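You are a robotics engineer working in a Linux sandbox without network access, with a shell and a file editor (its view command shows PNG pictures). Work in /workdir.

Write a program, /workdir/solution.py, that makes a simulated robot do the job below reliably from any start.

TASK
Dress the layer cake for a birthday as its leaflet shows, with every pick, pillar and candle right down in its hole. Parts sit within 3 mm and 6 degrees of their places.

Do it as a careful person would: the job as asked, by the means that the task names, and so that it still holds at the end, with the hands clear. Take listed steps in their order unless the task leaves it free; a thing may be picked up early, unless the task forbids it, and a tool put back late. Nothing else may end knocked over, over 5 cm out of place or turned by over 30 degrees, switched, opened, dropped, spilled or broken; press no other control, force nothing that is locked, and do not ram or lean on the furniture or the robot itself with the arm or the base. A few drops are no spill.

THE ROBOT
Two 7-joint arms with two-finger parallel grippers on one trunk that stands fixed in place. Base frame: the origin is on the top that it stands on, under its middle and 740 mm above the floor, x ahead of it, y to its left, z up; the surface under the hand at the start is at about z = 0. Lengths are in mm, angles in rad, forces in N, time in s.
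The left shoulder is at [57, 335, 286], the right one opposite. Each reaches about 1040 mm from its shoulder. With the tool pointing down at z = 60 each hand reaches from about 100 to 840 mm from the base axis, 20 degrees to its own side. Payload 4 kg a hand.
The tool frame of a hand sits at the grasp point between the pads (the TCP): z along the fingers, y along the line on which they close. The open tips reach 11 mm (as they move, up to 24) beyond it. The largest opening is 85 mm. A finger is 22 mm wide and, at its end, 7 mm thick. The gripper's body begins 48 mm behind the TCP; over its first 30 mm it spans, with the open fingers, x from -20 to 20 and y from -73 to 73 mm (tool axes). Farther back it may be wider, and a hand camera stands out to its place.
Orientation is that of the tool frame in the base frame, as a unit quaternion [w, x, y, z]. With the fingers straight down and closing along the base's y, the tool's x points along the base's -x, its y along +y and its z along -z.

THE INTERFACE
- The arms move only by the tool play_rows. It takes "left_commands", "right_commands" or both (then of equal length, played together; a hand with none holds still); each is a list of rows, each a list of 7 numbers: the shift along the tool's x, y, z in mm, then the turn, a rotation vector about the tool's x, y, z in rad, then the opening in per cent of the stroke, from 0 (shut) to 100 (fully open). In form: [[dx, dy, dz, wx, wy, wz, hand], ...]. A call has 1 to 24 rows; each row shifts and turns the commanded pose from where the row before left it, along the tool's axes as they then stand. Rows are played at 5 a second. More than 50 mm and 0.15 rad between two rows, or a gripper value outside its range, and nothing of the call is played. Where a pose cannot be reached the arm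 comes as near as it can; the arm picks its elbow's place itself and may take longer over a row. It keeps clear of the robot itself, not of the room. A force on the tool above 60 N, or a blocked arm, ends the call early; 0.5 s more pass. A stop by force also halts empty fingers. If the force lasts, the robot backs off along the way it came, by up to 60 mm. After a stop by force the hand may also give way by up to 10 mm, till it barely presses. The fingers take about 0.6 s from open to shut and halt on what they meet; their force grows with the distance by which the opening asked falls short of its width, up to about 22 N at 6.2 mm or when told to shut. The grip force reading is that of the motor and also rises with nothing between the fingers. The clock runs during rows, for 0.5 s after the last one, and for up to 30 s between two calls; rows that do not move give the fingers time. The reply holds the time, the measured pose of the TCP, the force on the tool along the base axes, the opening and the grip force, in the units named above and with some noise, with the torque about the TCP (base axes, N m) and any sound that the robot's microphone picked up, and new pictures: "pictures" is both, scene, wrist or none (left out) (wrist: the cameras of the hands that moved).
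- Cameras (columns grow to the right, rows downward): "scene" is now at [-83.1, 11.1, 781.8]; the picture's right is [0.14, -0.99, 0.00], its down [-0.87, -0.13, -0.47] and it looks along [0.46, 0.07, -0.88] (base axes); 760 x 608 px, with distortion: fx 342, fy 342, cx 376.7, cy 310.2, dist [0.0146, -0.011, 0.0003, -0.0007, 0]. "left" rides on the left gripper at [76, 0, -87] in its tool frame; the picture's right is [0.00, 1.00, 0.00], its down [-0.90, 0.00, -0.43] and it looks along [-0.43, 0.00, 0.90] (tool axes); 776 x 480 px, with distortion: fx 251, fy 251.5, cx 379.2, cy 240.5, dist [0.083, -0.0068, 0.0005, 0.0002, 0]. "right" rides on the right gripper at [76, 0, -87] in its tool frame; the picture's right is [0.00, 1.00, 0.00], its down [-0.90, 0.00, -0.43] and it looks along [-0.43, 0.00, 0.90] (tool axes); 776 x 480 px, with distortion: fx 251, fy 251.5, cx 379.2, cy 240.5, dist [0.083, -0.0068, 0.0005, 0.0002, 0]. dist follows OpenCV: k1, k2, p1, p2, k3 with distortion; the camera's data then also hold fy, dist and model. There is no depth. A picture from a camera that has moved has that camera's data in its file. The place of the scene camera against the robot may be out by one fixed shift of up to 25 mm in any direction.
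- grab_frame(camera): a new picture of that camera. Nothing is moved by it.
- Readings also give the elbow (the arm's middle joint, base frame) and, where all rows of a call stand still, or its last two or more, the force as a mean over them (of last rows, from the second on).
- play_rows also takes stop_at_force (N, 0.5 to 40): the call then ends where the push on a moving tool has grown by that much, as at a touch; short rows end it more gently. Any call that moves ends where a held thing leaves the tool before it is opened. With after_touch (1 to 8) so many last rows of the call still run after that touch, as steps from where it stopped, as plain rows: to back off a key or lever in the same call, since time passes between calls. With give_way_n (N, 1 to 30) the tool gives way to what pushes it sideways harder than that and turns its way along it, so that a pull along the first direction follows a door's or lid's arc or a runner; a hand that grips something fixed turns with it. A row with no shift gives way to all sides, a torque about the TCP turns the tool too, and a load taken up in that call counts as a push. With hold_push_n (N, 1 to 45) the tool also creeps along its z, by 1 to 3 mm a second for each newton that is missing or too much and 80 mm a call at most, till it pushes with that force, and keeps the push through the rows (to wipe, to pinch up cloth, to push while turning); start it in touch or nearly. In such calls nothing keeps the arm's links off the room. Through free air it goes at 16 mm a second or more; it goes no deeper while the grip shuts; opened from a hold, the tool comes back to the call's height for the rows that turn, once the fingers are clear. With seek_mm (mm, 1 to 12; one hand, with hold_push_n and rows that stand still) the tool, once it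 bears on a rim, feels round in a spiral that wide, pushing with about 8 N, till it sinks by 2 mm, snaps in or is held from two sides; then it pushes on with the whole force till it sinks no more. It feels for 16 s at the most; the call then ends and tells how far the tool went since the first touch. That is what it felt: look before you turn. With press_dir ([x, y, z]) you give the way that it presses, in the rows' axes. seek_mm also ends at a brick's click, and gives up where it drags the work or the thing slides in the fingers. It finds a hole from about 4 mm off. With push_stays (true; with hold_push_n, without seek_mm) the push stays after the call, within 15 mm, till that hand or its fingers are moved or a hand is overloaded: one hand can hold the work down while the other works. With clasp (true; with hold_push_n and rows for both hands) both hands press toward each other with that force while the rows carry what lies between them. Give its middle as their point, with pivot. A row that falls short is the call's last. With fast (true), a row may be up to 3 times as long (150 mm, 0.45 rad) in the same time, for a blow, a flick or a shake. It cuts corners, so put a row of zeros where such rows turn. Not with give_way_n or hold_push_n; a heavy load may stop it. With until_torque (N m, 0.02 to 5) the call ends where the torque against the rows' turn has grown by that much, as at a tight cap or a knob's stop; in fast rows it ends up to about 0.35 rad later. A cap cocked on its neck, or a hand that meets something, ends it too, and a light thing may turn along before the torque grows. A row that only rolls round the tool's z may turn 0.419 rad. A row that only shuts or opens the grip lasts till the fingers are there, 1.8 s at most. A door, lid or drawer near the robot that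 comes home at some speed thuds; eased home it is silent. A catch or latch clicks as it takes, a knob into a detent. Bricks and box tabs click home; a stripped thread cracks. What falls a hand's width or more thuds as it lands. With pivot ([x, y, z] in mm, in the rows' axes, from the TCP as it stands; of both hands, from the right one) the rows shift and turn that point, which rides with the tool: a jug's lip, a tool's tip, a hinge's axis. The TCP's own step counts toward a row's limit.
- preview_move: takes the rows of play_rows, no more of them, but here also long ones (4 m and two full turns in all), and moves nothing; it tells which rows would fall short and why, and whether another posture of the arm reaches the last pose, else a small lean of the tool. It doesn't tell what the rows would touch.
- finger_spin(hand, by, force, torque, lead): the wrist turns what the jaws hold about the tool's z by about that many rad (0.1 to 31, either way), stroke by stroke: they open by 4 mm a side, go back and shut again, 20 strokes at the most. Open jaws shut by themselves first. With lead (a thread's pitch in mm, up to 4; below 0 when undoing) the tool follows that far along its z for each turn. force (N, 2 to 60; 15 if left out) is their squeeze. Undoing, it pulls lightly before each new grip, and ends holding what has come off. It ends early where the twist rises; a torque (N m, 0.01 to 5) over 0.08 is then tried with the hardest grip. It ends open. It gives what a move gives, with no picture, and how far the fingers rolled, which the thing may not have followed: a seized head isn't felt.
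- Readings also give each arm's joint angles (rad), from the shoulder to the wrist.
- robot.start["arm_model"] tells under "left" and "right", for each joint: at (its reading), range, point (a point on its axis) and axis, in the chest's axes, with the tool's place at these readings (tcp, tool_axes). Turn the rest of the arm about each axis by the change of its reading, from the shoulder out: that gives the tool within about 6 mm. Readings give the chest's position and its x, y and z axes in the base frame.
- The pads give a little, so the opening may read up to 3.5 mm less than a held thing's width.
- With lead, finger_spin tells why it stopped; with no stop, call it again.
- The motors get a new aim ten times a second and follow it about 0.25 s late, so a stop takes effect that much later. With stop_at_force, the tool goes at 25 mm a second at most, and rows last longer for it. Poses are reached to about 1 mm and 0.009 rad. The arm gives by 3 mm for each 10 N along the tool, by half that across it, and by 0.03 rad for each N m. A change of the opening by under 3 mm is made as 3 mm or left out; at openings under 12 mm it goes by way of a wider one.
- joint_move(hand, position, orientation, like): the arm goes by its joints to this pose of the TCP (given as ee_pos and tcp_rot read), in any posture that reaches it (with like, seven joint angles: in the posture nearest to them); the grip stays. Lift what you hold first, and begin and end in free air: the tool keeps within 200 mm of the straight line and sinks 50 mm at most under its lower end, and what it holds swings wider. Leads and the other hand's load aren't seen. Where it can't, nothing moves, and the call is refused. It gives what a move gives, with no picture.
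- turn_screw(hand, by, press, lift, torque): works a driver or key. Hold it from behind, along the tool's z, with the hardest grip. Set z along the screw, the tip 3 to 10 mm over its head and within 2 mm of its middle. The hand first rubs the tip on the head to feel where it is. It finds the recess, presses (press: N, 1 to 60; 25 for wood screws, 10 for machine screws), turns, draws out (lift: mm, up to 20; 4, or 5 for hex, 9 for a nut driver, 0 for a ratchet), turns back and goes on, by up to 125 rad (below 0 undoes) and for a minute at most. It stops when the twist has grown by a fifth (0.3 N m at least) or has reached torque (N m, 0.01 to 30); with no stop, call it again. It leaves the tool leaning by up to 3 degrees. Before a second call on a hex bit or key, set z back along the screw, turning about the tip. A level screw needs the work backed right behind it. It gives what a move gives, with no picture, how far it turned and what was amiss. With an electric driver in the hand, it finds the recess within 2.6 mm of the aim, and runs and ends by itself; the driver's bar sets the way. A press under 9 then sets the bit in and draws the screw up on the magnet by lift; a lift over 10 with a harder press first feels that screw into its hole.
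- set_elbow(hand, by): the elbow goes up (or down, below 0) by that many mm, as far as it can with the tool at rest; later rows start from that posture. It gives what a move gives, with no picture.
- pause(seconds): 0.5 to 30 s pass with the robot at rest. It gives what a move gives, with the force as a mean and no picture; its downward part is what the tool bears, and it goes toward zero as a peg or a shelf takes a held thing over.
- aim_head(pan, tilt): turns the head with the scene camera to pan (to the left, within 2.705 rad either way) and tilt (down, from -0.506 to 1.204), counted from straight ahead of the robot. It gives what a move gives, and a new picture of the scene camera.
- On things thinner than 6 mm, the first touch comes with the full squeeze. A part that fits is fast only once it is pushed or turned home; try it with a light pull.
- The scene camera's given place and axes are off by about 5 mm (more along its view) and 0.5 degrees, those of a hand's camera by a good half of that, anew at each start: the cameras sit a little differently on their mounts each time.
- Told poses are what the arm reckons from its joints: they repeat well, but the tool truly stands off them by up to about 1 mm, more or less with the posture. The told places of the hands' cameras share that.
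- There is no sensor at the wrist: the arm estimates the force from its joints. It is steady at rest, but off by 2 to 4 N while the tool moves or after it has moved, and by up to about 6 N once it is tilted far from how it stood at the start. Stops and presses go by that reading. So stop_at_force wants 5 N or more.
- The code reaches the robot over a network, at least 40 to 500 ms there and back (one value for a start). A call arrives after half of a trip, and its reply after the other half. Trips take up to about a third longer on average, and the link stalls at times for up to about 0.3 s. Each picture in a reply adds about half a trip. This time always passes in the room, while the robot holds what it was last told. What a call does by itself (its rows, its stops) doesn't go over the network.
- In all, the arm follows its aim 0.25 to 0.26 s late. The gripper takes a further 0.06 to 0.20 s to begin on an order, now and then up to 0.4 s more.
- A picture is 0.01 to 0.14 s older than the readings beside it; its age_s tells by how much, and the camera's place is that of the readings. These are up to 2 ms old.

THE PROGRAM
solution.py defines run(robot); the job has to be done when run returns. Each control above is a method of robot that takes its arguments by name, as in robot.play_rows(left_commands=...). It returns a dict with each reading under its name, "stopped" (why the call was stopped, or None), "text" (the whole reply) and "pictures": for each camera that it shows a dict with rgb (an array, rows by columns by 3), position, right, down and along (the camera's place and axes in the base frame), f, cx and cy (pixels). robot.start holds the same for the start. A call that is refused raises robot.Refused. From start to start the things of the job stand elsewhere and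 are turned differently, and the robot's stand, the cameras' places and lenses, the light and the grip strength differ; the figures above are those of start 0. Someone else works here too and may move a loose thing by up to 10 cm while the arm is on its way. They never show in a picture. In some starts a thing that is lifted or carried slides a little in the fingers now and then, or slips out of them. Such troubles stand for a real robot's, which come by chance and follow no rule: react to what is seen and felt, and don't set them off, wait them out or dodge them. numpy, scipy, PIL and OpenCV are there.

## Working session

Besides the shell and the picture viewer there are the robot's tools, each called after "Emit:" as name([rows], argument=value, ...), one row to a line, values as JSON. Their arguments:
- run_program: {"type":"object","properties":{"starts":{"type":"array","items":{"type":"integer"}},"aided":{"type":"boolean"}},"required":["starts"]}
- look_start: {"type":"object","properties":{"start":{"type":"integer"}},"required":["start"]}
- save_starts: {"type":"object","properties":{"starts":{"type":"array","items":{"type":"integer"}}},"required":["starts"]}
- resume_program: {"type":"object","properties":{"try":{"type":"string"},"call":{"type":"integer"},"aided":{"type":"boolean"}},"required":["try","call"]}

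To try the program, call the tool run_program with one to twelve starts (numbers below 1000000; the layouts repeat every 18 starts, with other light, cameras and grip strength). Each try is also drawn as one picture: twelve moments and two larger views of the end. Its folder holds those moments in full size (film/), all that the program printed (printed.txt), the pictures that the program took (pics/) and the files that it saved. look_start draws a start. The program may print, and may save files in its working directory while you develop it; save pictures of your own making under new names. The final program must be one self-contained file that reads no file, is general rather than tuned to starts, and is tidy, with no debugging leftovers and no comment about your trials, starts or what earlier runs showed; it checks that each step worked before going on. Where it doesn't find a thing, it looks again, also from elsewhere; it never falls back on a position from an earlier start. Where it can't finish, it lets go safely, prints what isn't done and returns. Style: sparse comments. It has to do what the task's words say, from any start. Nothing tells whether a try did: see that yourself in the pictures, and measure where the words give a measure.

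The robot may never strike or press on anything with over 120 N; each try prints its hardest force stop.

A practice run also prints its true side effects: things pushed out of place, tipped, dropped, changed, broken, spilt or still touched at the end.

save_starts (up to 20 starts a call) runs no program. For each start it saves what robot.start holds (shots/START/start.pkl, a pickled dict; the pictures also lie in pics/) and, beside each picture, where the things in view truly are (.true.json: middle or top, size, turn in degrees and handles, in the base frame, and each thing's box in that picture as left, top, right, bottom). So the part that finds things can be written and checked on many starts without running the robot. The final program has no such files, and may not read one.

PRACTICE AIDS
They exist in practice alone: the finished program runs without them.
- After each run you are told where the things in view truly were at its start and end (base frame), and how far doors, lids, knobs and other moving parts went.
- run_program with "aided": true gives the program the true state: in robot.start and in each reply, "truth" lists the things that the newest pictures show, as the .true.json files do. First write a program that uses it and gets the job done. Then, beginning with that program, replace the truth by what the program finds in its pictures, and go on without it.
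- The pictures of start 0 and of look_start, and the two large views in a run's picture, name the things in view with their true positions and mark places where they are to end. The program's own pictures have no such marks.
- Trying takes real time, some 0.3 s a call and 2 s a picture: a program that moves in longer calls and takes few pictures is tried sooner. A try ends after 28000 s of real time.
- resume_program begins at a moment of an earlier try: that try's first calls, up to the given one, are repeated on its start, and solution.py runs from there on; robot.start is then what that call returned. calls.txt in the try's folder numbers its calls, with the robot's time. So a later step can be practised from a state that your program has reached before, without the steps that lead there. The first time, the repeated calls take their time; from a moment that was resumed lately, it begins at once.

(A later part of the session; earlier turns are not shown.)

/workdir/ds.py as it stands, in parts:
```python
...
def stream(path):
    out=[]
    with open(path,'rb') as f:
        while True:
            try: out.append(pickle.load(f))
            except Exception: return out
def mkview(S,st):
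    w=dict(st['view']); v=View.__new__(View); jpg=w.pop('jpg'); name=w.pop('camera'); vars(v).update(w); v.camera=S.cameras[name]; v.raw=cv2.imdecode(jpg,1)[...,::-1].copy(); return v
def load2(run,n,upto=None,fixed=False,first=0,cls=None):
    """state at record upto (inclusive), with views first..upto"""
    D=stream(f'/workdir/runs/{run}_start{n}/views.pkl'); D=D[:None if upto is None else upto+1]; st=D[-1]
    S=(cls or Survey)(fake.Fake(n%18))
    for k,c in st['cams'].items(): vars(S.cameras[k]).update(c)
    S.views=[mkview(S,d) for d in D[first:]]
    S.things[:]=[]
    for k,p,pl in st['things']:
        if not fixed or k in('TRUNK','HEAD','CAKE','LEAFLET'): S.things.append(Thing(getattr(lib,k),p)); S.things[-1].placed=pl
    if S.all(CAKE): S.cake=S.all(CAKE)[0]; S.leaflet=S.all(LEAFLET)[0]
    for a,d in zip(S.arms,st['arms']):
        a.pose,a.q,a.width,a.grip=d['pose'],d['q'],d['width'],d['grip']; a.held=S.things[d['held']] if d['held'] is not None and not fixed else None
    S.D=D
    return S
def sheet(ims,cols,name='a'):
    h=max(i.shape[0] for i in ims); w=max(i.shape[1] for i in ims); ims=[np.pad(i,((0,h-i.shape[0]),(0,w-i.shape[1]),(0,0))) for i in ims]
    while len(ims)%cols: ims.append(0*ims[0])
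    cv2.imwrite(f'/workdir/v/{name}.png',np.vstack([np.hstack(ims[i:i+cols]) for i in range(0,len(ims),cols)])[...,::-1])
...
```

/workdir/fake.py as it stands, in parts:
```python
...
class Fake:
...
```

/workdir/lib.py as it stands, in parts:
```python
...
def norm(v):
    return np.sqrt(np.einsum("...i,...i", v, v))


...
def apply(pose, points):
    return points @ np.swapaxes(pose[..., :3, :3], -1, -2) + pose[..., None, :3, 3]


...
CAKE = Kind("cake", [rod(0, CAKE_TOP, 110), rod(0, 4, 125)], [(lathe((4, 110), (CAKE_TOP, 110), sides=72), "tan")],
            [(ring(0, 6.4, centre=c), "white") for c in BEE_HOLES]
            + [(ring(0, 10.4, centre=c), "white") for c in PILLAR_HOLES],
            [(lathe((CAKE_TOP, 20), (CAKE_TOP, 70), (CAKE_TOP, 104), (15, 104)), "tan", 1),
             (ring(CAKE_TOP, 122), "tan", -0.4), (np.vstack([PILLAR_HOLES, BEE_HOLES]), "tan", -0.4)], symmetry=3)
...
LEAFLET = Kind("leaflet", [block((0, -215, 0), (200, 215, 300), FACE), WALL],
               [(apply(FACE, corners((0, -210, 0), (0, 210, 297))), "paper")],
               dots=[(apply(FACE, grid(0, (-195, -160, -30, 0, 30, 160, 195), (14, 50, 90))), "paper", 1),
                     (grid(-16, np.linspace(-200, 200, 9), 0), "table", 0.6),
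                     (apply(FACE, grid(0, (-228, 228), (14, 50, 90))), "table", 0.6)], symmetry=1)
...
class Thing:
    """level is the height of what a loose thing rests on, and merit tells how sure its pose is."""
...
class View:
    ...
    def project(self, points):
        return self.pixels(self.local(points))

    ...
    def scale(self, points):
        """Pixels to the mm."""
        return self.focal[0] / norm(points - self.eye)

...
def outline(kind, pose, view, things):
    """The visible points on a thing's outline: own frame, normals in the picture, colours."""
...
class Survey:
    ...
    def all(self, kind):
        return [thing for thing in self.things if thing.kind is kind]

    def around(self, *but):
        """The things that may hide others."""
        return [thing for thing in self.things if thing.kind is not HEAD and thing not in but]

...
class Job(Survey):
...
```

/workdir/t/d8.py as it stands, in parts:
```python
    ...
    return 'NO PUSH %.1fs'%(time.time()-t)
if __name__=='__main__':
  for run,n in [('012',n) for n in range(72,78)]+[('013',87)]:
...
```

```bash
cd /workdir && for n in 0 1 2 3 4 5; do echo "--- $n"; grep -E "!!|GAVE|SURVEYED" runs/019_start$n/log.txt | cut -c14-110 | sed 's/^ *//' | sort | uniq -c | sort -rn | head -12; done
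```

```text
--- 0
      6 !!  the bee can't be gripped where it is
      6 !!  the bee can't be brought to its place
      4 !!  the bee has to be gripped anew
      3 !!  the bee is not where it was
      3 !!  the bee has slid in the fingers
      2 !!  the bee does not sit in its place
      1 SURVEYED missing [] cpu 24
      1 GAVE UP the bee has to be gripped anew
      1 8 GAVE UP the left arm did not get there: stopped in row 1 (left hand): the held thing left the t
      1 8 GAVE UP no bee is to be seen
      1 8 !!  no bee is to be seen
      1 7 !!  the left arm did not get there: stopped in row 1 (left hand): the held thing left the tool;
--- 1
      8 !!  the bee can't be gripped where it is
      4 !!  the fingers missed the holder
      4 !!  the candle does not sit in its place
      2 !!  the holder is not where it was
      2 !!  the bee lies otherwise than it seemed
      2 !!  the bee can't be made out in the hand
      1 SURVEYED missing [] cpu 18
      1 !!  the left arm did not get there: stopped in row 12 (left hand): the force on the tool changed 
      1 !!  the holder lies otherwise than it seemed
      1 !!  the hexagon cake has to be gripped anew
      1 !!  the hexagon cake has slid in the fingers
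      1 !!  the hexagon cake can't be made out in the hand
--- 2
     16 !!  the bee can't be gripped where it is
      8 !!  the fingers missed the holder
      6 !!  the fingers missed the bee
      5 !!  the bee lies otherwise than it seemed
      3 !!  the hexagon cake has to be gripped anew
      3 !!  the hexagon cake has slid in the fingers
      2 !!  the holder is not where it was
      2 !!  the holder has to be gripped anew
      2 !!  the holder can't be brought to its place
      2 !!  the hexagon cake can't be brought to its place
      2 !!  the candle does not sit in its place
      2 !!  the bee can't be brought to its place
--- 3
      7 !!  the bee lies otherwise than it seemed
      6 !!  the bee can't be gripped where it is
      5 !!  the right arm did not get there: None
      3 !!  the hexagon cake has to be gripped anew
      3 !!  the hexagon cake can't be made out in the hand
      2 !!  the bee can't be brought to its place
      1 SURVEYED missing [] cpu 20
      1 GAVE UP the hexagon cake has to be gripped anew
      1 !!  the right arm did not get there: stopped in row 1 (right hand): the held thing left the tool
      1 !!  the plate does not go into its place
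      1 !!  the left arm did not get there: stopped in row 4 (left hand): the held thing left the tool; 
      1 !!  the hexagon cake is not where it was
--- 4
      5 !!  the hexagon cake can't be made out in the hand
      4 !!  the fingers missed the bee
      4 !!  the bee can't be gripped where it is
      4 !!  the bee can't be got at
      3 !!  the hexagon cake has to be gripped anew
      3 !!  the bee lies otherwise than it seemed
      2 !!  the plate does not sit in its place
      2 !!  the bee is not where it was
      1 SURVEYED missing ['rack', 'candle'] cpu 49
      1 GAVE UP the hexagon cake has to be gripped anew
      1 GAVE UP the bee can't be got at
      1 !!  the right arm did not get there: stopped in row 3 (right hand): the held thing left the tool
--- 5
     17 !!  the bee can't be got at
     10 !!  the bee can't be gripped where it is
      9 !!  the bee lies otherwise than it seemed
      5 !!  the hexagon cake can't be made out in the hand
      3 !!  the hexagon cake has to be gripped anew
      1 SURVEYED missing [] cpu 22
      1 GAVE UP the hexagon cake has to be gripped anew
      1 GAVE UP the bee can't be got at
      1 !!  the right arm did not get there: stopped in row 3 (right hand): the held thing left the tool
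      1 !!  the right arm did not get there: stopped in row 13 (right hand): the force on the tool change
      1 !!  the left arm was stopped: stopped (left hand): the arm was blocked; the commanded pose is now
      1 !!  the left arm did not get there: stopped in row 6 (left hand): the held thing left the tool; t
```

```bash
cd /workdir && grep -E "==|!!|GAVE|SURVEYED|plan|push|seated" runs/019_start1/log.txt | cut -c1-150
```

```text
 118  46  25 SURVEYED missing [] cpu 18
 121  48  26 == bee at [323.5 555.5   7.8] yaw 29 tilt 98
 127  51  27   plan left hand over w 4 gap 5.9 [-0.   0.1 -1. ] [-10.    0.   21.9] [1. 0. 0.]
 135  55  29 !!  the bee is not where it was
 149  61  32 == bee at [240.5 564.2   7.3] yaw 25 tilt 89 TRUE [-0.5  1.8  0.7] yaw -154.0 tilt 90
 160  65  33   plan left hand over w 4 gap 3.6 [-0.1 -0.  -1. ] [-6.   0.  21.9] [1. 0. 0.]
 174  73  35 !!  the fingers missed the bee
 176  75  36 == bee at [166.1 178.6   5.5] yaw 4 tilt 82
 193  80  37   plan right hand over w 4 gap 3.2 [-0.   0.1 -1. ] [-10.    0.   21.9] [ 1. -0.  0.]
 394 203  66 !!  the bee can't be made out in the hand
 433 220  74 !!  the bee has slid in the fingers
 444 224  75 !!  the bee can't be brought to its place
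 462 231  76 !!  the bee has to be gripped anew
 472 236  79 == bee at [ 98.7 -51.8   7.8] yaw 126 tilt 89 TRUE [-0.7 -1.2  0.2] yaw -54.0 tilt 90
 493 242  80   push left [-0.3  0.5 -0.8] [57.  15.3  0. ]
 509 248  81 !!  the bee can't be gripped where it is
 521 254  84 == bee at [131.6 -44.7  12.3] yaw 108 tilt 76 TRUE [ 1.4 -1.3 -4.3] yaw -59.0 tilt 90
 534 258  85   plan left hand over w 4 gap 4.5 [-0.1 -0.1 -1. ] [-9.7  0.  22.5] [ 1.   0.  -0.3]
 541 262  87 !!  the bee lies otherwise than it seemed
 548 265  88 == bee at [ 97.9 247.6   5.5] yaw 9 tilt 89
 564 269  89   push right [-0.1  0.6 -0.8] [ -29.5 -110.1    0. ]
 585 277  90 !!  the bee can't be gripped where it is
 607 285  93 == bee at [147.4 245.9  20. ] yaw 47 tilt 129 TRUE [ 0.6  3.1 -1. ] yaw 34.0 tilt 135
 617 287  93   plan right hand over w 4 gap 14.9 [ 0.1  0.5 -0.9] [-7.7  0.  12.3] [1.  0.  0.3]
 767 373 114   seated 0.51 n 73 at [421.2 103.4  75.6] yaw 120 tilt 6 TRUE [ 1.8 -0.4 -0.6] yaw 113.0 tilt 0
 770 375 115 == bee at [ 87.3 153.9   7.2] yaw 98 tilt 96 TRUE [-1.3  0.1 -1.2] yaw 98.0 tilt 79
 790 382 116   push right [ 0.3 -0.  -0.9] [ 41.7 -41.7   0. ]
 809 391 117 !!  the bee can't be gripped where it is
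 822 397 120 == bee at [121.8 117.4   7.2] yaw 106 tilt 90
 834 400 121   plan right hand over w 4 gap 4.4 [-0. -0. -1.] [-10.   -0.   21.9] [ 1. -0.  0.]
 931 452 134   seated 0.61 n 64 at [342.8 149.9  76.6] yaw -0 tilt 2
 931 453 135 == bee at [215.5 276.5  10.2] yaw 82 tilt 71
 961 462 137   push right [ 0.2  0.3 -0.9] [-21.7 -81.1   0. ]
 978 468 138 !!  the bee can't be gripped where it is
 989 474 141 == bee at [240.9 205.1   7.4] yaw 165 tilt 96
1002 479 142   plan right hand over w 4 gap 4.3 [ 0.  0. -1.] [-10.   -0.   21.9] [ 1. -0.  0.]
1107 538 157   seated 0.49 n 71 at [263.3 106.2  75.7] yaw -124 tilt 3
1108 540 158 == bee at [410.9 241.5   7.1] yaw 159 tilt 99
1123 544 159   push left [-0.6  0.  -0.8] [  8.8 -32.8   0. ]
1138 550 160 !!  the bee can't be gripped where it is
1145 555 163 == bee at [417.  218.4   4.7] yaw 178 tilt 86
1160 559 164   push right [-0.1  0.3 -0.9] [ 57.  -15.3   0. ]
1178 567 165 !!  the bee can't be gripped where it is
1187 573 168 == bee at [458.8 201.3   7. ] yaw 166 tilt 95
1203 578 169   plan right hand over w 4 gap 3.3 [ 0.   0.1 -1. ] [-10.    0.   21.9] [1. 0. 0.]
1371 686 194   seated 0.72 n 48 at [263.3  14.5  76.3] yaw 119 tilt 4
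1372 688 195 == bee at [238.6 566.9   3.7] yaw 26 tilt 93 TRUE [ 1.4 -0.9  4.3] yaw -148.0 tilt 90
1393 693 196   plan left hand over w 4 gap 2.4 [ 0.1 -0.1 -1. ] [-7.7 -0.  19.8] [ 1.  -0.   0.3]
1397 695 197 !!  the bee lies otherwise than it seemed
1402 698 198 == bee at [132.8 -45.    7.5] yaw 121 tilt 90 TRUE [ 0.2 -1.   0.5] yaw -59.0 tilt 90
1408 699 198   plan left hand over w 4 gap 4.2 [-0.1  0.1 -1. ] [-8.   0.  21.9] [ 1. -0.  0.]
1531 765 215   seated 0.52 n 77 at [341.8 -32.5  76.5] yaw 178 tilt 5 TRUE [ 0.2 -0.5 -1.5] yaw -10.0 tilt 0
1532 767 216 == bee at [239.  565.4   3. ] yaw 33 tilt 94
1541 769 216   push left [-0.3  0.  -0.9] [  8.8 -32.8   0. ]
1560 775 217 !!  the bee can't be gripped where it is
1567 780 220 == bee at [239.8 559.3  22.6] yaw 26 tilt 129
1582 785 222   push left [-0.3 -0.1 -0.9] [ 41.7 -41.7   0. ]
1599 792 223 !!  the left arm did not get there: stopped in row 12 (left hand): the force on the tool changed by as much as was asked; the commanded p
1604 797 226 == bee at [257.  541.5   5.4] yaw 38 tilt 77
1613 800 227   push left [-0.3 -0.1 -0.9] [-24. -24.   0.]
1628 807 228 !!  the bee can't be gripped where it is
1633 812 231 == bee at [241.3 523.4  12.8] yaw -150 tilt 88
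1646 815 232   plan left hand over w 4 gap 6.4 [-0.1 -0.1 -1. ] [-8.   0.  19.9] [ 1. -0.  0.]
1679 831 236 !!  the bee can't be made out in the hand
1727 853 249 == bee at [ 495.8 -314.9   24.3] yaw 179 tilt 177
1736 856 250   plan right hand over w 4 gap 15.0 [-0. -0. -1.] [ 0.  -0.   3.4] [-0. -0.  1.]
1920 969 275   seated 0.53 n 70 at [421.7  10.8  76.8] yaw 58 tilt 3
1923 972 276 == pillar at [357.4 382.9  50. ] yaw -0 tilt 0 TRUE [ 1.6  1.1 -0. ] yaw -82.0 tilt 0
1940 978 278   plan left place w 22 gap 15.0 [-0. -0. -1.] [-0.   0.  94.3] [-0.  0. -1.]
2017 1023 289   seated 0.72 n 178 at [387.8  58.6  86.4] yaw -119 tilt 0 TRUE [ 1.2 -0.6  0.6] yaw 166.0 tilt 0
2019 1025 290 == pillar at [372.6 276.   49.7] yaw 1 tilt 0 TRUE [ 1.4 -1.   0.3] yaw -82.0 tilt 0
2032 1029 291   plan right place w 22 gap 15.0 [ 0.  0. -1.] [ 0.   0.  94.3] [-0. -0. -1.]
2100 1072 300   seated 0.71 n 158 at [319.3  97.8  86.4] yaw 14 tilt 0 TRUE [0.7 1.2 0.6] yaw -76.0 tilt 0
2100 1073 301 == pillar at [366.1 329.5  48.4] yaw -3 tilt 1 TRUE [0.9 0.5 1.6] yaw -82.0 tilt 0
2108 1075 301   plan left place w 22 gap 15.0 [-0.  0. -1.] [ 0.   0.  94.3] [-0. -0. -1.]
2182 1119 312   seated 0.76 n 159 at [319.   19.8  87.2] yaw -60 tilt 0 TRUE [ 1.   0.2 -0.2] yaw -144.0 tilt 0
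2182 1120 313 == plate at [520.2 367.   36.5] yaw 45 tilt 0 TRUE [ 0.8 -2.   0.5] yaw -105.0 tilt 0
2202 1125 314   plan left place w 12 gap 15.0 [-0. -0. -1.] [ 0.   0.  64.5] [-0. -0. -1.]
2427 1279 343   seated 0.63 n 646 at [343.5  60.5 155.5] yaw -43 tilt 0 TRUE [ 0.5 -0.5  1.5] yaw 167.0 tilt 0
2429 1281 344 == hexagon cake at [ 104.3 -215.6   18. ] yaw 34 tilt 0 TRUE [ 0.7 -0.4  0. ] yaw -115.0 tilt 0
2444 1286 345   plan left place w 50 gap 15.0 [ 0.  -0.3 -1. ] [ 5.4  0.  35.2] [-0.3  0.  -1. ]
2607 1378 370 !!  the hexagon cake has slid in the fingers
2623 1384 372 !!  the hexagon cake can't be brought to its place
2641 1392 374 !!  the hexagon cake has to be gripped anew
2648 1396 377 == hexagon cake at [ 235.9 -148.    18. ] yaw 52 tilt 0 TRUE [1.1 1.  0. ] yaw -99.0 tilt 0
2661 1399 378   plan left place w 50 gap 15.0 [-0. -0. -1.] [-0.  -0.  35.2] [-0. -0. -1.]
2765 1466 395   seated 0.68 n 424 at [373.6  31.  150.7] yaw 76 tilt 0 TRUE [ 0.4 -1.   1.3] yaw -74.0 tilt 0
2765 1467 396 == hexagon cake at [552.6 330.2  18. ] yaw 11 tilt 0 TRUE [ 0.4 -0.2  0. ] yaw 160.0 tilt 0
2770 1468 396   plan left place w 50 gap 15.0 [ 0. -0. -1.] [-0.   0.  35.2] [-0. -0. -1.]
2810 1490 403 !!  the hexagon cake can't be made out in the hand
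3042 1643 439   seated 0.41 n 459 at [352.4 101.7 151.7] yaw 136 tilt 2 TRUE [ 1.6 -2.7  2.3] yaw -74.0 tilt 5
3043 1645 440 == hexagon cake at [ 340.5 -330.1   18. ] yaw 41 tilt 0 TRUE [ 1.5 -0.9  0. ] yaw -171.0 tilt 0
3057 1649 441   plan left place w 50 gap 15.0 [ 0.2 -0.1 -1. ] [-5.4  0.  35.2] [ 0.3 -0.  -1. ]
3136 1695 454   seated 0.64 n 289 at [306.1  47.6 151.7] yaw 75 tilt 1 TRUE [ 0.9 -0.6  0.3] yaw -136.0 tilt 0
3136 1696 455 == hive at [ 439.6 -108.3   17.5] yaw -2 tilt 0
3148 1700 456   plan left place w 32 gap 6.8 [-0.  0. -1.] [-0.   0.  28.6] [-0.  0. -1.]
3218 1743 465   seated 0.77 n 132 at [343.7  59.7 196.4] yaw -32 tilt 3
3220 1745 466 == holder at [ 207.2 -285.2   12.1] yaw 6 tilt 94 TRUE [-1.2 -1.8 -4.1] yaw -90.0 tilt 90
3247 1752 467   plan left hand over w 4 gap 5.5 [-0.2  0.  -1. ] [-2.2 -0.  19.3] [ 1.  -0.   0.3]
3266 1761 469 !!  the fingers missed the holder
3275 1764 470 == holder at [ 398.2 -336.9    7.1] yaw -42 tilt 89 TRUE [-0.2 -1.1 -0.1] yaw 119.0 tilt 90
3284 1766 470   plan right hand over w 4 gap 5.0 [ 0.  0. -1.] [-3.7 -0.  21.9] [ 1. -0.  0.]
3375 1823 483   seated 0.86 n 85 at [374.6  32.5 168.2] yaw 94 tilt 1 TRUE [ 1.4 -0.5  0.8] yaw -152.0 tilt 0
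3386 1829 486 == holder at [ 201.5 -289.9    6.1] yaw -176 tilt 81 TRUE [ 1.5 -0.1  0.9] yaw -92.0 tilt 90
3411 1838 488   plan left hand over w 4 gap 4.5 [ 0.  -0.1 -1. ] [-0.9  0.  21.9] [ 1. -0.  0.]
3432 1846 490 !!  the fingers missed the holder
3441 1849 491 == holder at [500.8 -66.1   8. ] yaw 180 tilt 90 TRUE [1.2 1.1 0. ] yaw -33.0 tilt 90
3451 1852 492   plan left hand over w 4 gap 5.5 [ 0.  0. -1.] [-0.9  0.  20.9] [ 1. -0.  0.]
3548 1907 509   seated 0.79 n 101 at [306.8  46.9 168.4] yaw 36 tilt 1 TRUE [0.2 1.1 0.6] yaw 93.0 tilt 0
3550 1909 510 == holder at [ 202.9 -289.2    7.2] yaw 44 tilt 92 TRUE [-7.9 -4.8 -0.2] yaw -77.0 tilt 90
3563 1911 510   plan left hand over w 4 gap 4.0 [ 0.  -0.1 -1. ] [-0.9  0.  21.9] [1. 0. 0.]
3577 1915 512 !!  the holder lies otherwise than it seemed
3586 1918 513 == holder at [ 204.4 -289.6    6.4] yaw -14 tilt 102 TRUE [-9.4 -4.4  0.6] yaw -77.0 tilt 90
3612 1933 515   plan left hand over w 4 gap 6.1 [-0.1  0.  -1. ] [ 2.2  0.  18.3] [-1.  -0.   0.3]
3629 1942 517 !!  the fingers missed the holder
3636 1945 518 == holder at [ 202.8 -289.1   11.6] yaw 8 tilt 104 TRUE [-7.8 -4.9 -4.6] yaw -77.0 tilt 90
3650 1949 519   plan left hand over w 4 gap 6.7 [ 0.  0. -1.] [ 2.3  0.  20.9] [-1. -0.  0.]
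3670 1958 521 !!  the fingers missed the holder
3679 1961 522 == holder at [ 194.5 -293.6    8.2] yaw 73 tilt 92 TRUE [-11.5  12.6  -1.2] yaw -85.0 tilt 90
3687 1963 522   plan left hand over w 4 gap 5.6 [ 0.  0. -1.] [ 2.3  0.  20.9] [-1. -0.  0.]
3696 1965 523 !!  the holder is not where it was
3720 1974 528 == holder at [ 182.2 -281.8    8.5] yaw -32 tilt 92 TRUE [ 0.8  0.8 -1.5] yaw -85.0 tilt 90
3746 1983 530   plan left hand over w 4 gap 5.0 [ 0.  0. -1.] [ 2.3  0.  20.9] [-1. -0.  0.]
3860 2047 543   seated 0.76 n 99 at [354.   96.3 167.6] yaw -42 tilt 2 TRUE [1.  0.7 1.4] yaw 115.0 tilt 0
3861 2049 544 == candle at [ 378.5 -196.6   35.5] yaw 0 tilt 0 TRUE [1.5 0.6 0.5] yaw -89.0 tilt 0
3885 2056 546   plan left place w 8 gap 9.8 [ 0. -0. -1.] [-0.   0.  55.5] [-0. -0. -1.]
3981 2125 561   seated 0.80 n 88 at [306.8  46.8 204.2] yaw -55 tilt 0 TRUE [ 0.2 -0.8 -1.2] yaw -142.0 tilt 0
3981 2125 561 !!  the candle does not sit in its place
3990 2129 562 == candle at [306.8  46.8 204.2] yaw -55 tilt 0 TRUE [ 0.2 -0.8 -1.2] yaw -142.0 tilt 0
4004 2135 564   plan left place w 8 gap 11.5 [-0. -0. -1.] [ 0.  -0.  55.5] [-0. -0. -1.]
4065 2177 575   seated 0.82 n 81 at [307.   46.8 204.1] yaw -68 tilt 1 TRUE [ 0.  -0.8 -1.1] yaw -154.0 tilt 0
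4067 2179 576 == candle at [ 380.8 -245.    36.8] yaw 3 tilt 1 TRUE [ 0.2 -1.  -0.8] yaw -89.0 tilt 0
4076 2181 576   plan left place w 8 gap 10.0 [-0. -0. -1.] [ 0.   0.  55.5] [-0.  0. -1.]
4145 2227 585   seated 0.75 n 98 at [374.5  33.1 204.4] yaw 80 tilt 0 TRUE [ 0.5 -1.1 -1.4] yaw -11.0 tilt 0
4145 2227 585 !!  the candle does not sit in its place
4153 2231 586 == candle at [374.5  33.1 204.4] yaw 80 tilt 0 TRUE [ 0.5 -1.1 -1.4] yaw -11.0 tilt 0
4173 2238 588   plan left place w 8 gap 13.3 [ 0.  0. -1.] [ 0.  -0.  55.5] [-0.  0. -1.]
4230 2278 597   seated 0.76 n 96 at [375.1  32.8 204.1] yaw 89 tilt 1 TRUE [ 0.9 -0.8 -1.1] yaw -6.0 tilt 0
4230 2278 597 !!  the candle does not sit in its place
4240 2282 598 == candle at [375.1  32.8 204.1] yaw 89 tilt 1 TRUE [ 0.9 -0.8 -1.1] yaw -6.0 tilt 0
4259 2288 600   plan left place w 8 gap 14.7 [ 0.  0. -1.] [-0.   0.  55.5] [-0. -0. -1.]
4349 2354 613   seated 0.75 n 97 at [375.4  31.6 204.3] yaw 85 tilt 2 TRUE [ 0.6 -0.6 -1.3] yaw -4.0 tilt 0
4349 2354 613 !!  the candle does not sit in its place
4360 2358 614 == candle at [375.4  31.6 204.3] yaw 85 tilt 2 TRUE [ 0.6 -0.6 -1.3] yaw -4.0 tilt 0
4382 2365 616   plan left place w 8 gap 15.0 [-0.1 -0.1 -1. ] [ 0.  -0.  55.5] [-0. -0. -1.]
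4455 2419 627   seated 0.75 n 95 at [374.6  32.5 203.7] yaw 85 tilt 4 TRUE [ 1.4 -0.5 -0.7] yaw -4.0 tilt 0
4457 2421 628 == candle at [ 377.  -145.5   36.4] yaw 1 tilt 1 TRUE [ 1.  -0.5 -0.4] yaw -89.0 tilt 0
4467 2423 628   plan left place w 8 gap 9.7 [-0.  0. -1.] [ 0.  -0.  55.5] [-0. -0. -1.]
4534 2469 637 !!  the holder is not where it was
4593 2507 647   seated 0.78 n 84 at [352.5  98.  199.6] yaw -25 tilt 0 TRUE [ 1.5  1.  -2.6] yaw -115.0 tilt 0
```

```bash
cd /workdir && awk '$1>=176 && $1<=470' runs/019_start1/log.txt | cut -c1-175 | head -130
```

```text
 176  75  36   cake 0.53 0.53 [-0.1  0.2 -0. ] 0.1 
 176  75  36 == bee at [166.1 178.6   5.5] yaw 4 tilt 82
 182  77  37   refit bee match 0.73 n 59 vote 0.93 shown 1.00 d [-1.5 -0.6 -0.9] [ 10.7 -11.4  -0.1]
 182  77  37   anew bee [ 98. 247.   7.] 0.58 -> 0.72 d [-0.3  0.3 -1.4] [ 0.7 -2.7 -0.4]
 182  77  37   anew bee [147. 245.  22.] 0.57 -> 0.55 d [-0.3  2.1 -0.3] [-8.2 -1.3  2.1]
 182  77  37   refit bee match 0.56 n 69 vote 0.93 shown 1.00 d [ 2.7 -1.1 -0.4] [-2.4  1.3  1.9]
 193  80  37   plan right hand over w 4 gap 3.2 [-0.   0.1 -1. ] [-10.    0.   21.9] [ 1. -0.  0.]
 197  82  38   refit bee match 0.85 n 55 vote 0.96 shown 1.00 d [ 1.5  0.8 -0.8] [-1.4 -2.7  2.8]
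 197  82  38   anew bee [216. 277.  10.] 0.63 -> 0.65 d [-0.2 -0.2  0.3] [-0.1  0.2  0.1]
 197  82  38   refit bee match 0.76 n 16 vote 0.91 shown 0.38 d [-1.4 -1.7 -0.1] [-1.5  1.7 -2.4]
 201  84  39   refit bee match 0.86 n 70 vote 0.96 shown 1.00 d [-0.4  1.  -0.5] [-3.  -1.1 -0.8]
 201  84  39   refit bee match 0.78 n 27 vote 0.61 shown 0.70 d [-1.3 -2.5 -0.3] [-1.8  0.4  0.2]
 203  85  39    settle 0 [0.3 0.1 0.1]
 207  87  39   closed 4.0 [-0.3  0.   0.6] [1.  0.3 1.7] at [165.8 179.9   3.4] yaw 8 tilt 93
 220  92  41   grip bee match 0.59 (0.59) n 97 d [-1.7 -0.5 -0.3] [ 3.5  1.8 -0.6]
 224  94  43   grip bee match 0.63 (0.56) n 109 d [ 2.4  0.  -4.2] [-0.9  3.8  0.6]
 227  95  43    settle 0 [-0.3 -0.2  0.1]
 229  96  43   taken 16.1 [ 1.5  1.7 -0.1] [ 0.  -0.6  1.4] at [466.8 197.4 223.3] yaw 140 tilt 59
 240 101  44   refit cake match 0.81 n 282 vote 0.52 shown 0.90 d [-0.2  0.4  0. ] [-0.   0.   0.3]
 257 106  46   refit cake match 0.81 n 299 vote 0.51 shown 0.84 d [-0.1  0.1  0. ] [-0.  0.  0.]
 257 106  46   side off [ 0.  0. -0.]
 257 106  46   grip bee match 0.47 (0.47) n 88 d [ 0.7  0.4 -1.7] [-1.9  0.5 -0.6]
 267 113  46    settle 6 [ 0.1  0.2 -0. ]
 267 113  46   tip at [421.3 104.6 107.9] yaw 120 tilt 0
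 279 124  46    free [-0.5  0.3  0.4 -0.8 -1.  -1.4 -1.2  0.8  0.1  1.   0.3] [ 1.  -1.4  0.3] [-0.1  0.1 -0.2]
 288 130  46    felt -0.8000000000000003 [0.6 0.8 1.3 0.9] [-0.8 -0.2  5.8] [-0.3 -0.7 -1.1] None
 289 131  48   refit cake match 0.84 n 279 vote 0.65 shown 0.66 d [-0.   0.   0.1] [-0.   0.   0.1]
 289 131  48   side off [0. 0. 0.]
 289 131  48   grip bee match 0.62 (0.47) n 30 d [-2.2  0.2  8.4] [ 0.7 13.3  1.4]
 289 131  48   off [ 2.5 -0.6 -9.2] [-0.7 13.  -1.9]
 295 134  50   refit cake match 0.82 n 313 vote 0.50 shown 0.88 d [0.2 0.2 0. ] [ 0.  -0.   0.1]
 295 134  50   side off [0. 0. 0.]
 295 134  50   grip bee match 0.47 (0.29) n 109 d [-5.2 -0.2 -0.9] [  0.  -16.3  -1.2]
 301 136  52   refit cake match 0.82 n 288 vote 0.54 shown 0.86 d [-0.2 -0.2  0. ] [ 0. -0. -0.]
 301 136  52   side off [-0.  0.  0.]
 301 136  52   grip bee match 0.35 (0.35) n 105 d [1.3 0.2 0.1] [-0.4  3.3  1.3]
 304 138  54   refit cake match 0.83 n 294 vote 0.52 shown 0.85 d [-0.1  0.1  0. ] [ 0. -0.  0.]
 304 138  54   side off [ 0. -0. -0.]
 304 138  54   grip bee match 0.43 (0.35) n 95 d [ 6.2 -0.  -8.2] [-0.2 -0.6 -2.7]
 314 145  54    settle 6 [-0.2  0.2  0.1]
 314 145  54   tip at [421.4 105.  108. ] yaw 120 tilt 0
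 326 156  54    free [ 0.3  0.3  0.7 -0.3  0.4 -0.4 -0.3 -1.7 -1.6 -0.2  0. ] [ 1.  -0.6  0. ] [-0.4 -0.6  0.2]
 337 164  54    free [0.8 0.8 0.1 0.1 0.7 1.1 0.9] [ 0.8 -2.6  0.9] [-0.9 -1.2  0.3]
 338 165  56   refit cake match 0.84 n 270 vote 0.70 shown 0.62 d [0.3 0.4 0.1] [-0.   0.   0.2]
 338 165  56   side off [0. 0. 0.]
 338 165  56   grip bee match 0.63 (0.47) n 29 d [ 3.1  0.1 -1.4] [ 0.2 15.7  0.4]
 338 165  56   off [-2.9 -0.1 -1.1] [ 0.1 15.5 -0.9]
 345 168  58   refit cake match 0.87 n 318 vote 0.48 shown 0.82 d [ 0.  -0.1  0. ] [-0.  -0.   0.1]
 345 168  58   side off [-0.  0.  0.]
 345 168  58   grip bee match 0.57 (0.38) n 85 d [-5.8  0.2  2.1] [  0.2 -14.   -0.6]
 349 170  60   refit cake match 0.82 n 309 vote 0.54 shown 0.84 d [-0.2 -0.   0. ] [ 0.  0. -0.]
 349 170  60   side off [0. 0. 0.]
 349 170  60   grip bee match 0.48 (0.48) n 81 d [-0.9 -0.3  0.3] [ 0.2 -1.7  0.3]
 360 178  60    settle 6 [ 0.4 -0.3  0.1]
 360 178  60   tip at [422.2 105.9 108.2] yaw 120 tilt 0
 371 189  60    free [-1.2  0.2  0.1  0.1  0.5  0.6  0.1 -0.6 -0.7 -1.9  0.2] [ 1.8 -0.1  0.2] [-0.5 -1.5  0.5]
 382 197  60    free [-1.1  0.9  2.3  2.4  1.7  1.5  0.7] [-0.3  1.4  0.7] [ 0.7 -0.3 -0.7]
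 384 198  62   refit cake match 0.62 n 293 vote 0.57 shown 0.68 d [ 0.4 -0.2 -0. ] [-0.   0.1 -0.5]
 384 198  62   side off [-0.  0.  0.]
 384 198  62   grip bee match 0.53 (0.35) n 28 d [-6.8  0.2 10. ] [0.6 4.5 1.1]
 384 198  62   off [  5.6   0.1 -11.1] [-0.8  4.9 -0.4]
 390 201  64   refit cake match 0.82 n 292 vote 0.53 shown 0.87 d [ 0.1 -1.  -0. ] [ 0. -0. -0.]
 390 201  64   side off [ 0.  0. -0.]
 390 201  64   grip bee match 0.34 (0.13) n 113 d [-7.5  0.1  2.6] [  0.3 -17.9  -0.8]
 394 203  66   refit cake match 0.81 n 259 vote 0.48 shown 0.80 d [0.  0.1 0. ] [ 0. -0. -0.]
 394 203  66   side off [-0.  0.  0.]
 394 203  66   grip bee match 0.30 (0.19) n 119 d [-6.5  0.2 -9. ] [  0.3 -10.9  -1.3]
 394 203  66 !!  the bee can't be made out in the hand
 408 210  67   cake 0.53 0.53 [-0.3 -0.6 -0. ] -0.2 
 413 212  68   refit cake match 0.81 n 246 vote 0.52 shown 0.83 d [ 0.2 -0.2  0. ] [ 0. -0.  0.]
 423 216  70   refit cake match 0.80 n 255 vote 0.49 shown 0.81 d [-0.4 -0.   0. ] [ 0.  0. -0.]
 423 216  70   side off [ 0.  0. -0.]
 423 216  70   grip bee match 0.31 (0.21) n 116 d [-6.5  0.1 -9. ] [ 0.5 -9.2 -0.9]
 427 218  72   refit cake match 0.82 n 227 vote 0.64 shown 0.76 d [ 0.1 -0.1  0. ] [-0.   0.  -0.1]
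 427 218  72   side off [-0.  0.  0.]
 427 218  72   grip bee match 0.33 (0.20) n 115 d [  2.7  -0.1 -13.4] [ -0.2 -21.5  -1.3]
 433 220  74   refit cake match 0.83 n 188 vote 0.54 shown 0.63 d [-0.   0.3  0. ] [-0.   0.  -0.1]
 433 220  74   side off [ 0.  0. -0.]
 433 220  74   grip bee match 0.46 (0.23) n 81 d [  4.5   0.1 -11.7] [  0.3 -17.1  -0.4]
 433 220  74 !!  the bee has slid in the fingers
 444 224  75   cake 0.53 0.53 [-0.4 -0.4 -0. ] -0.0 
 444 224  75 !!  the bee can't be brought to its place
 444 225  76   cake 0.52 0.52 [-0.4 -0.4 -0. ] -0.0 
 457 228  76 STOP play_rows stopped in row 5 (left hand): the force on the tool changed by as much as was asked; the commanded pose now lies on the row's line, as far along as
 457 228  76   lost bee [452.1 227.1  27.1]
 462 231  76 !!  the bee has to be gripped anew
 466 233  77   cake 0.53 0.53 [-0.4 -0.4 -0. ] -0.0 
 466 233  77   explore [415. 255.   9.] ['bee']
```

```bash
cd /workdir && cat > hv.py <<'E'
"""held views: python hv.py RUN N i j k ... -> crops around the held thing (or place) in those records"""
import sys
from ds import *
def state(D,i,n,S=None):
    st=D[i]; S=S or Job(fake.Fake(n%18))
    for k,c in st['cams'].items(): vars(S.cameras[k]).update(c)
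    S.things[:]=[]
    for k,p,pl in st['things']: S.things.append(Thing(getattr(lib,k),p.copy())); S.things[-1].placed=pl
    if S.all(CAKE): S.cake=S.all(CAKE)[0]; S.leaflet=S.all(LEAFLET)[0]
    for a,d in zip(S.arms,st['arms']):
        a.pose,a.q,a.width,a.grip=d['pose'],d['q'],d['width'],d['grip']; a.held=S.things[d['held']] if d['held'] is not None else None
    return S
def crop(D,i,n,near=None,mm=55,size=300,draw=True):
    S=state(D,i,n); v=mkview(S,D[i])
    th=min(S.things[4:],key=lambda t:norm(t.centre-near)) if near is not None else next(a.held for a in S.arms if a.held)
    c=th.centre if near is None else np.array(near,float); u=v.project(c).round(); half=int(mm*v.scale(c)); k=size/(2*half)
    im=cv2.resize(cv2.getRectSubPix(v.raw,(2*half,2*half),tuple(map(float,u-.5))),(size,size),interpolation=cv2.INTER_CUBIC)
    if draw:
        p,_,_=outline(th.kind,th.pose,v,S.around(th))
        for a in (v.project(apply(th.pose,p))-u+half+.5)*k-.5: cv2.circle(im,tuple((a*16).round().astype(int).tolist()),10,(255,0,0),-1,cv2.LINE_AA,4)
    cv2.putText(im,'%d %s t%d'%(i,v.camera.name,D[i]['t']),(2,12),0,.45,(0,0,255),1); return im
def data(run,n): return stream(f'/workdir/runs/{run}_start{n}/views.pkl')
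if __name__=='__main__':
    run,n=sys.argv[1],int(sys.argv[2]); D=data(run,n); ims=[]; near=None; mm=55
    for a in sys.argv[3:]:
        if a=='held': near=None
        elif a[0]=='w': mm=int(a[1:])
        elif ',' in a: near=np.array(eval(a),float)
        else:
            for i in (range(int(a.split('-')[0]),int(a.split('-')[1])+1) if '-' in a else [int(a)]): ims.append(crop(D,i,n,near,mm))
    sheet(ims,5)
E
python hv.py 019 1 w45 39-53 60-64
```

```text
(no output)
```

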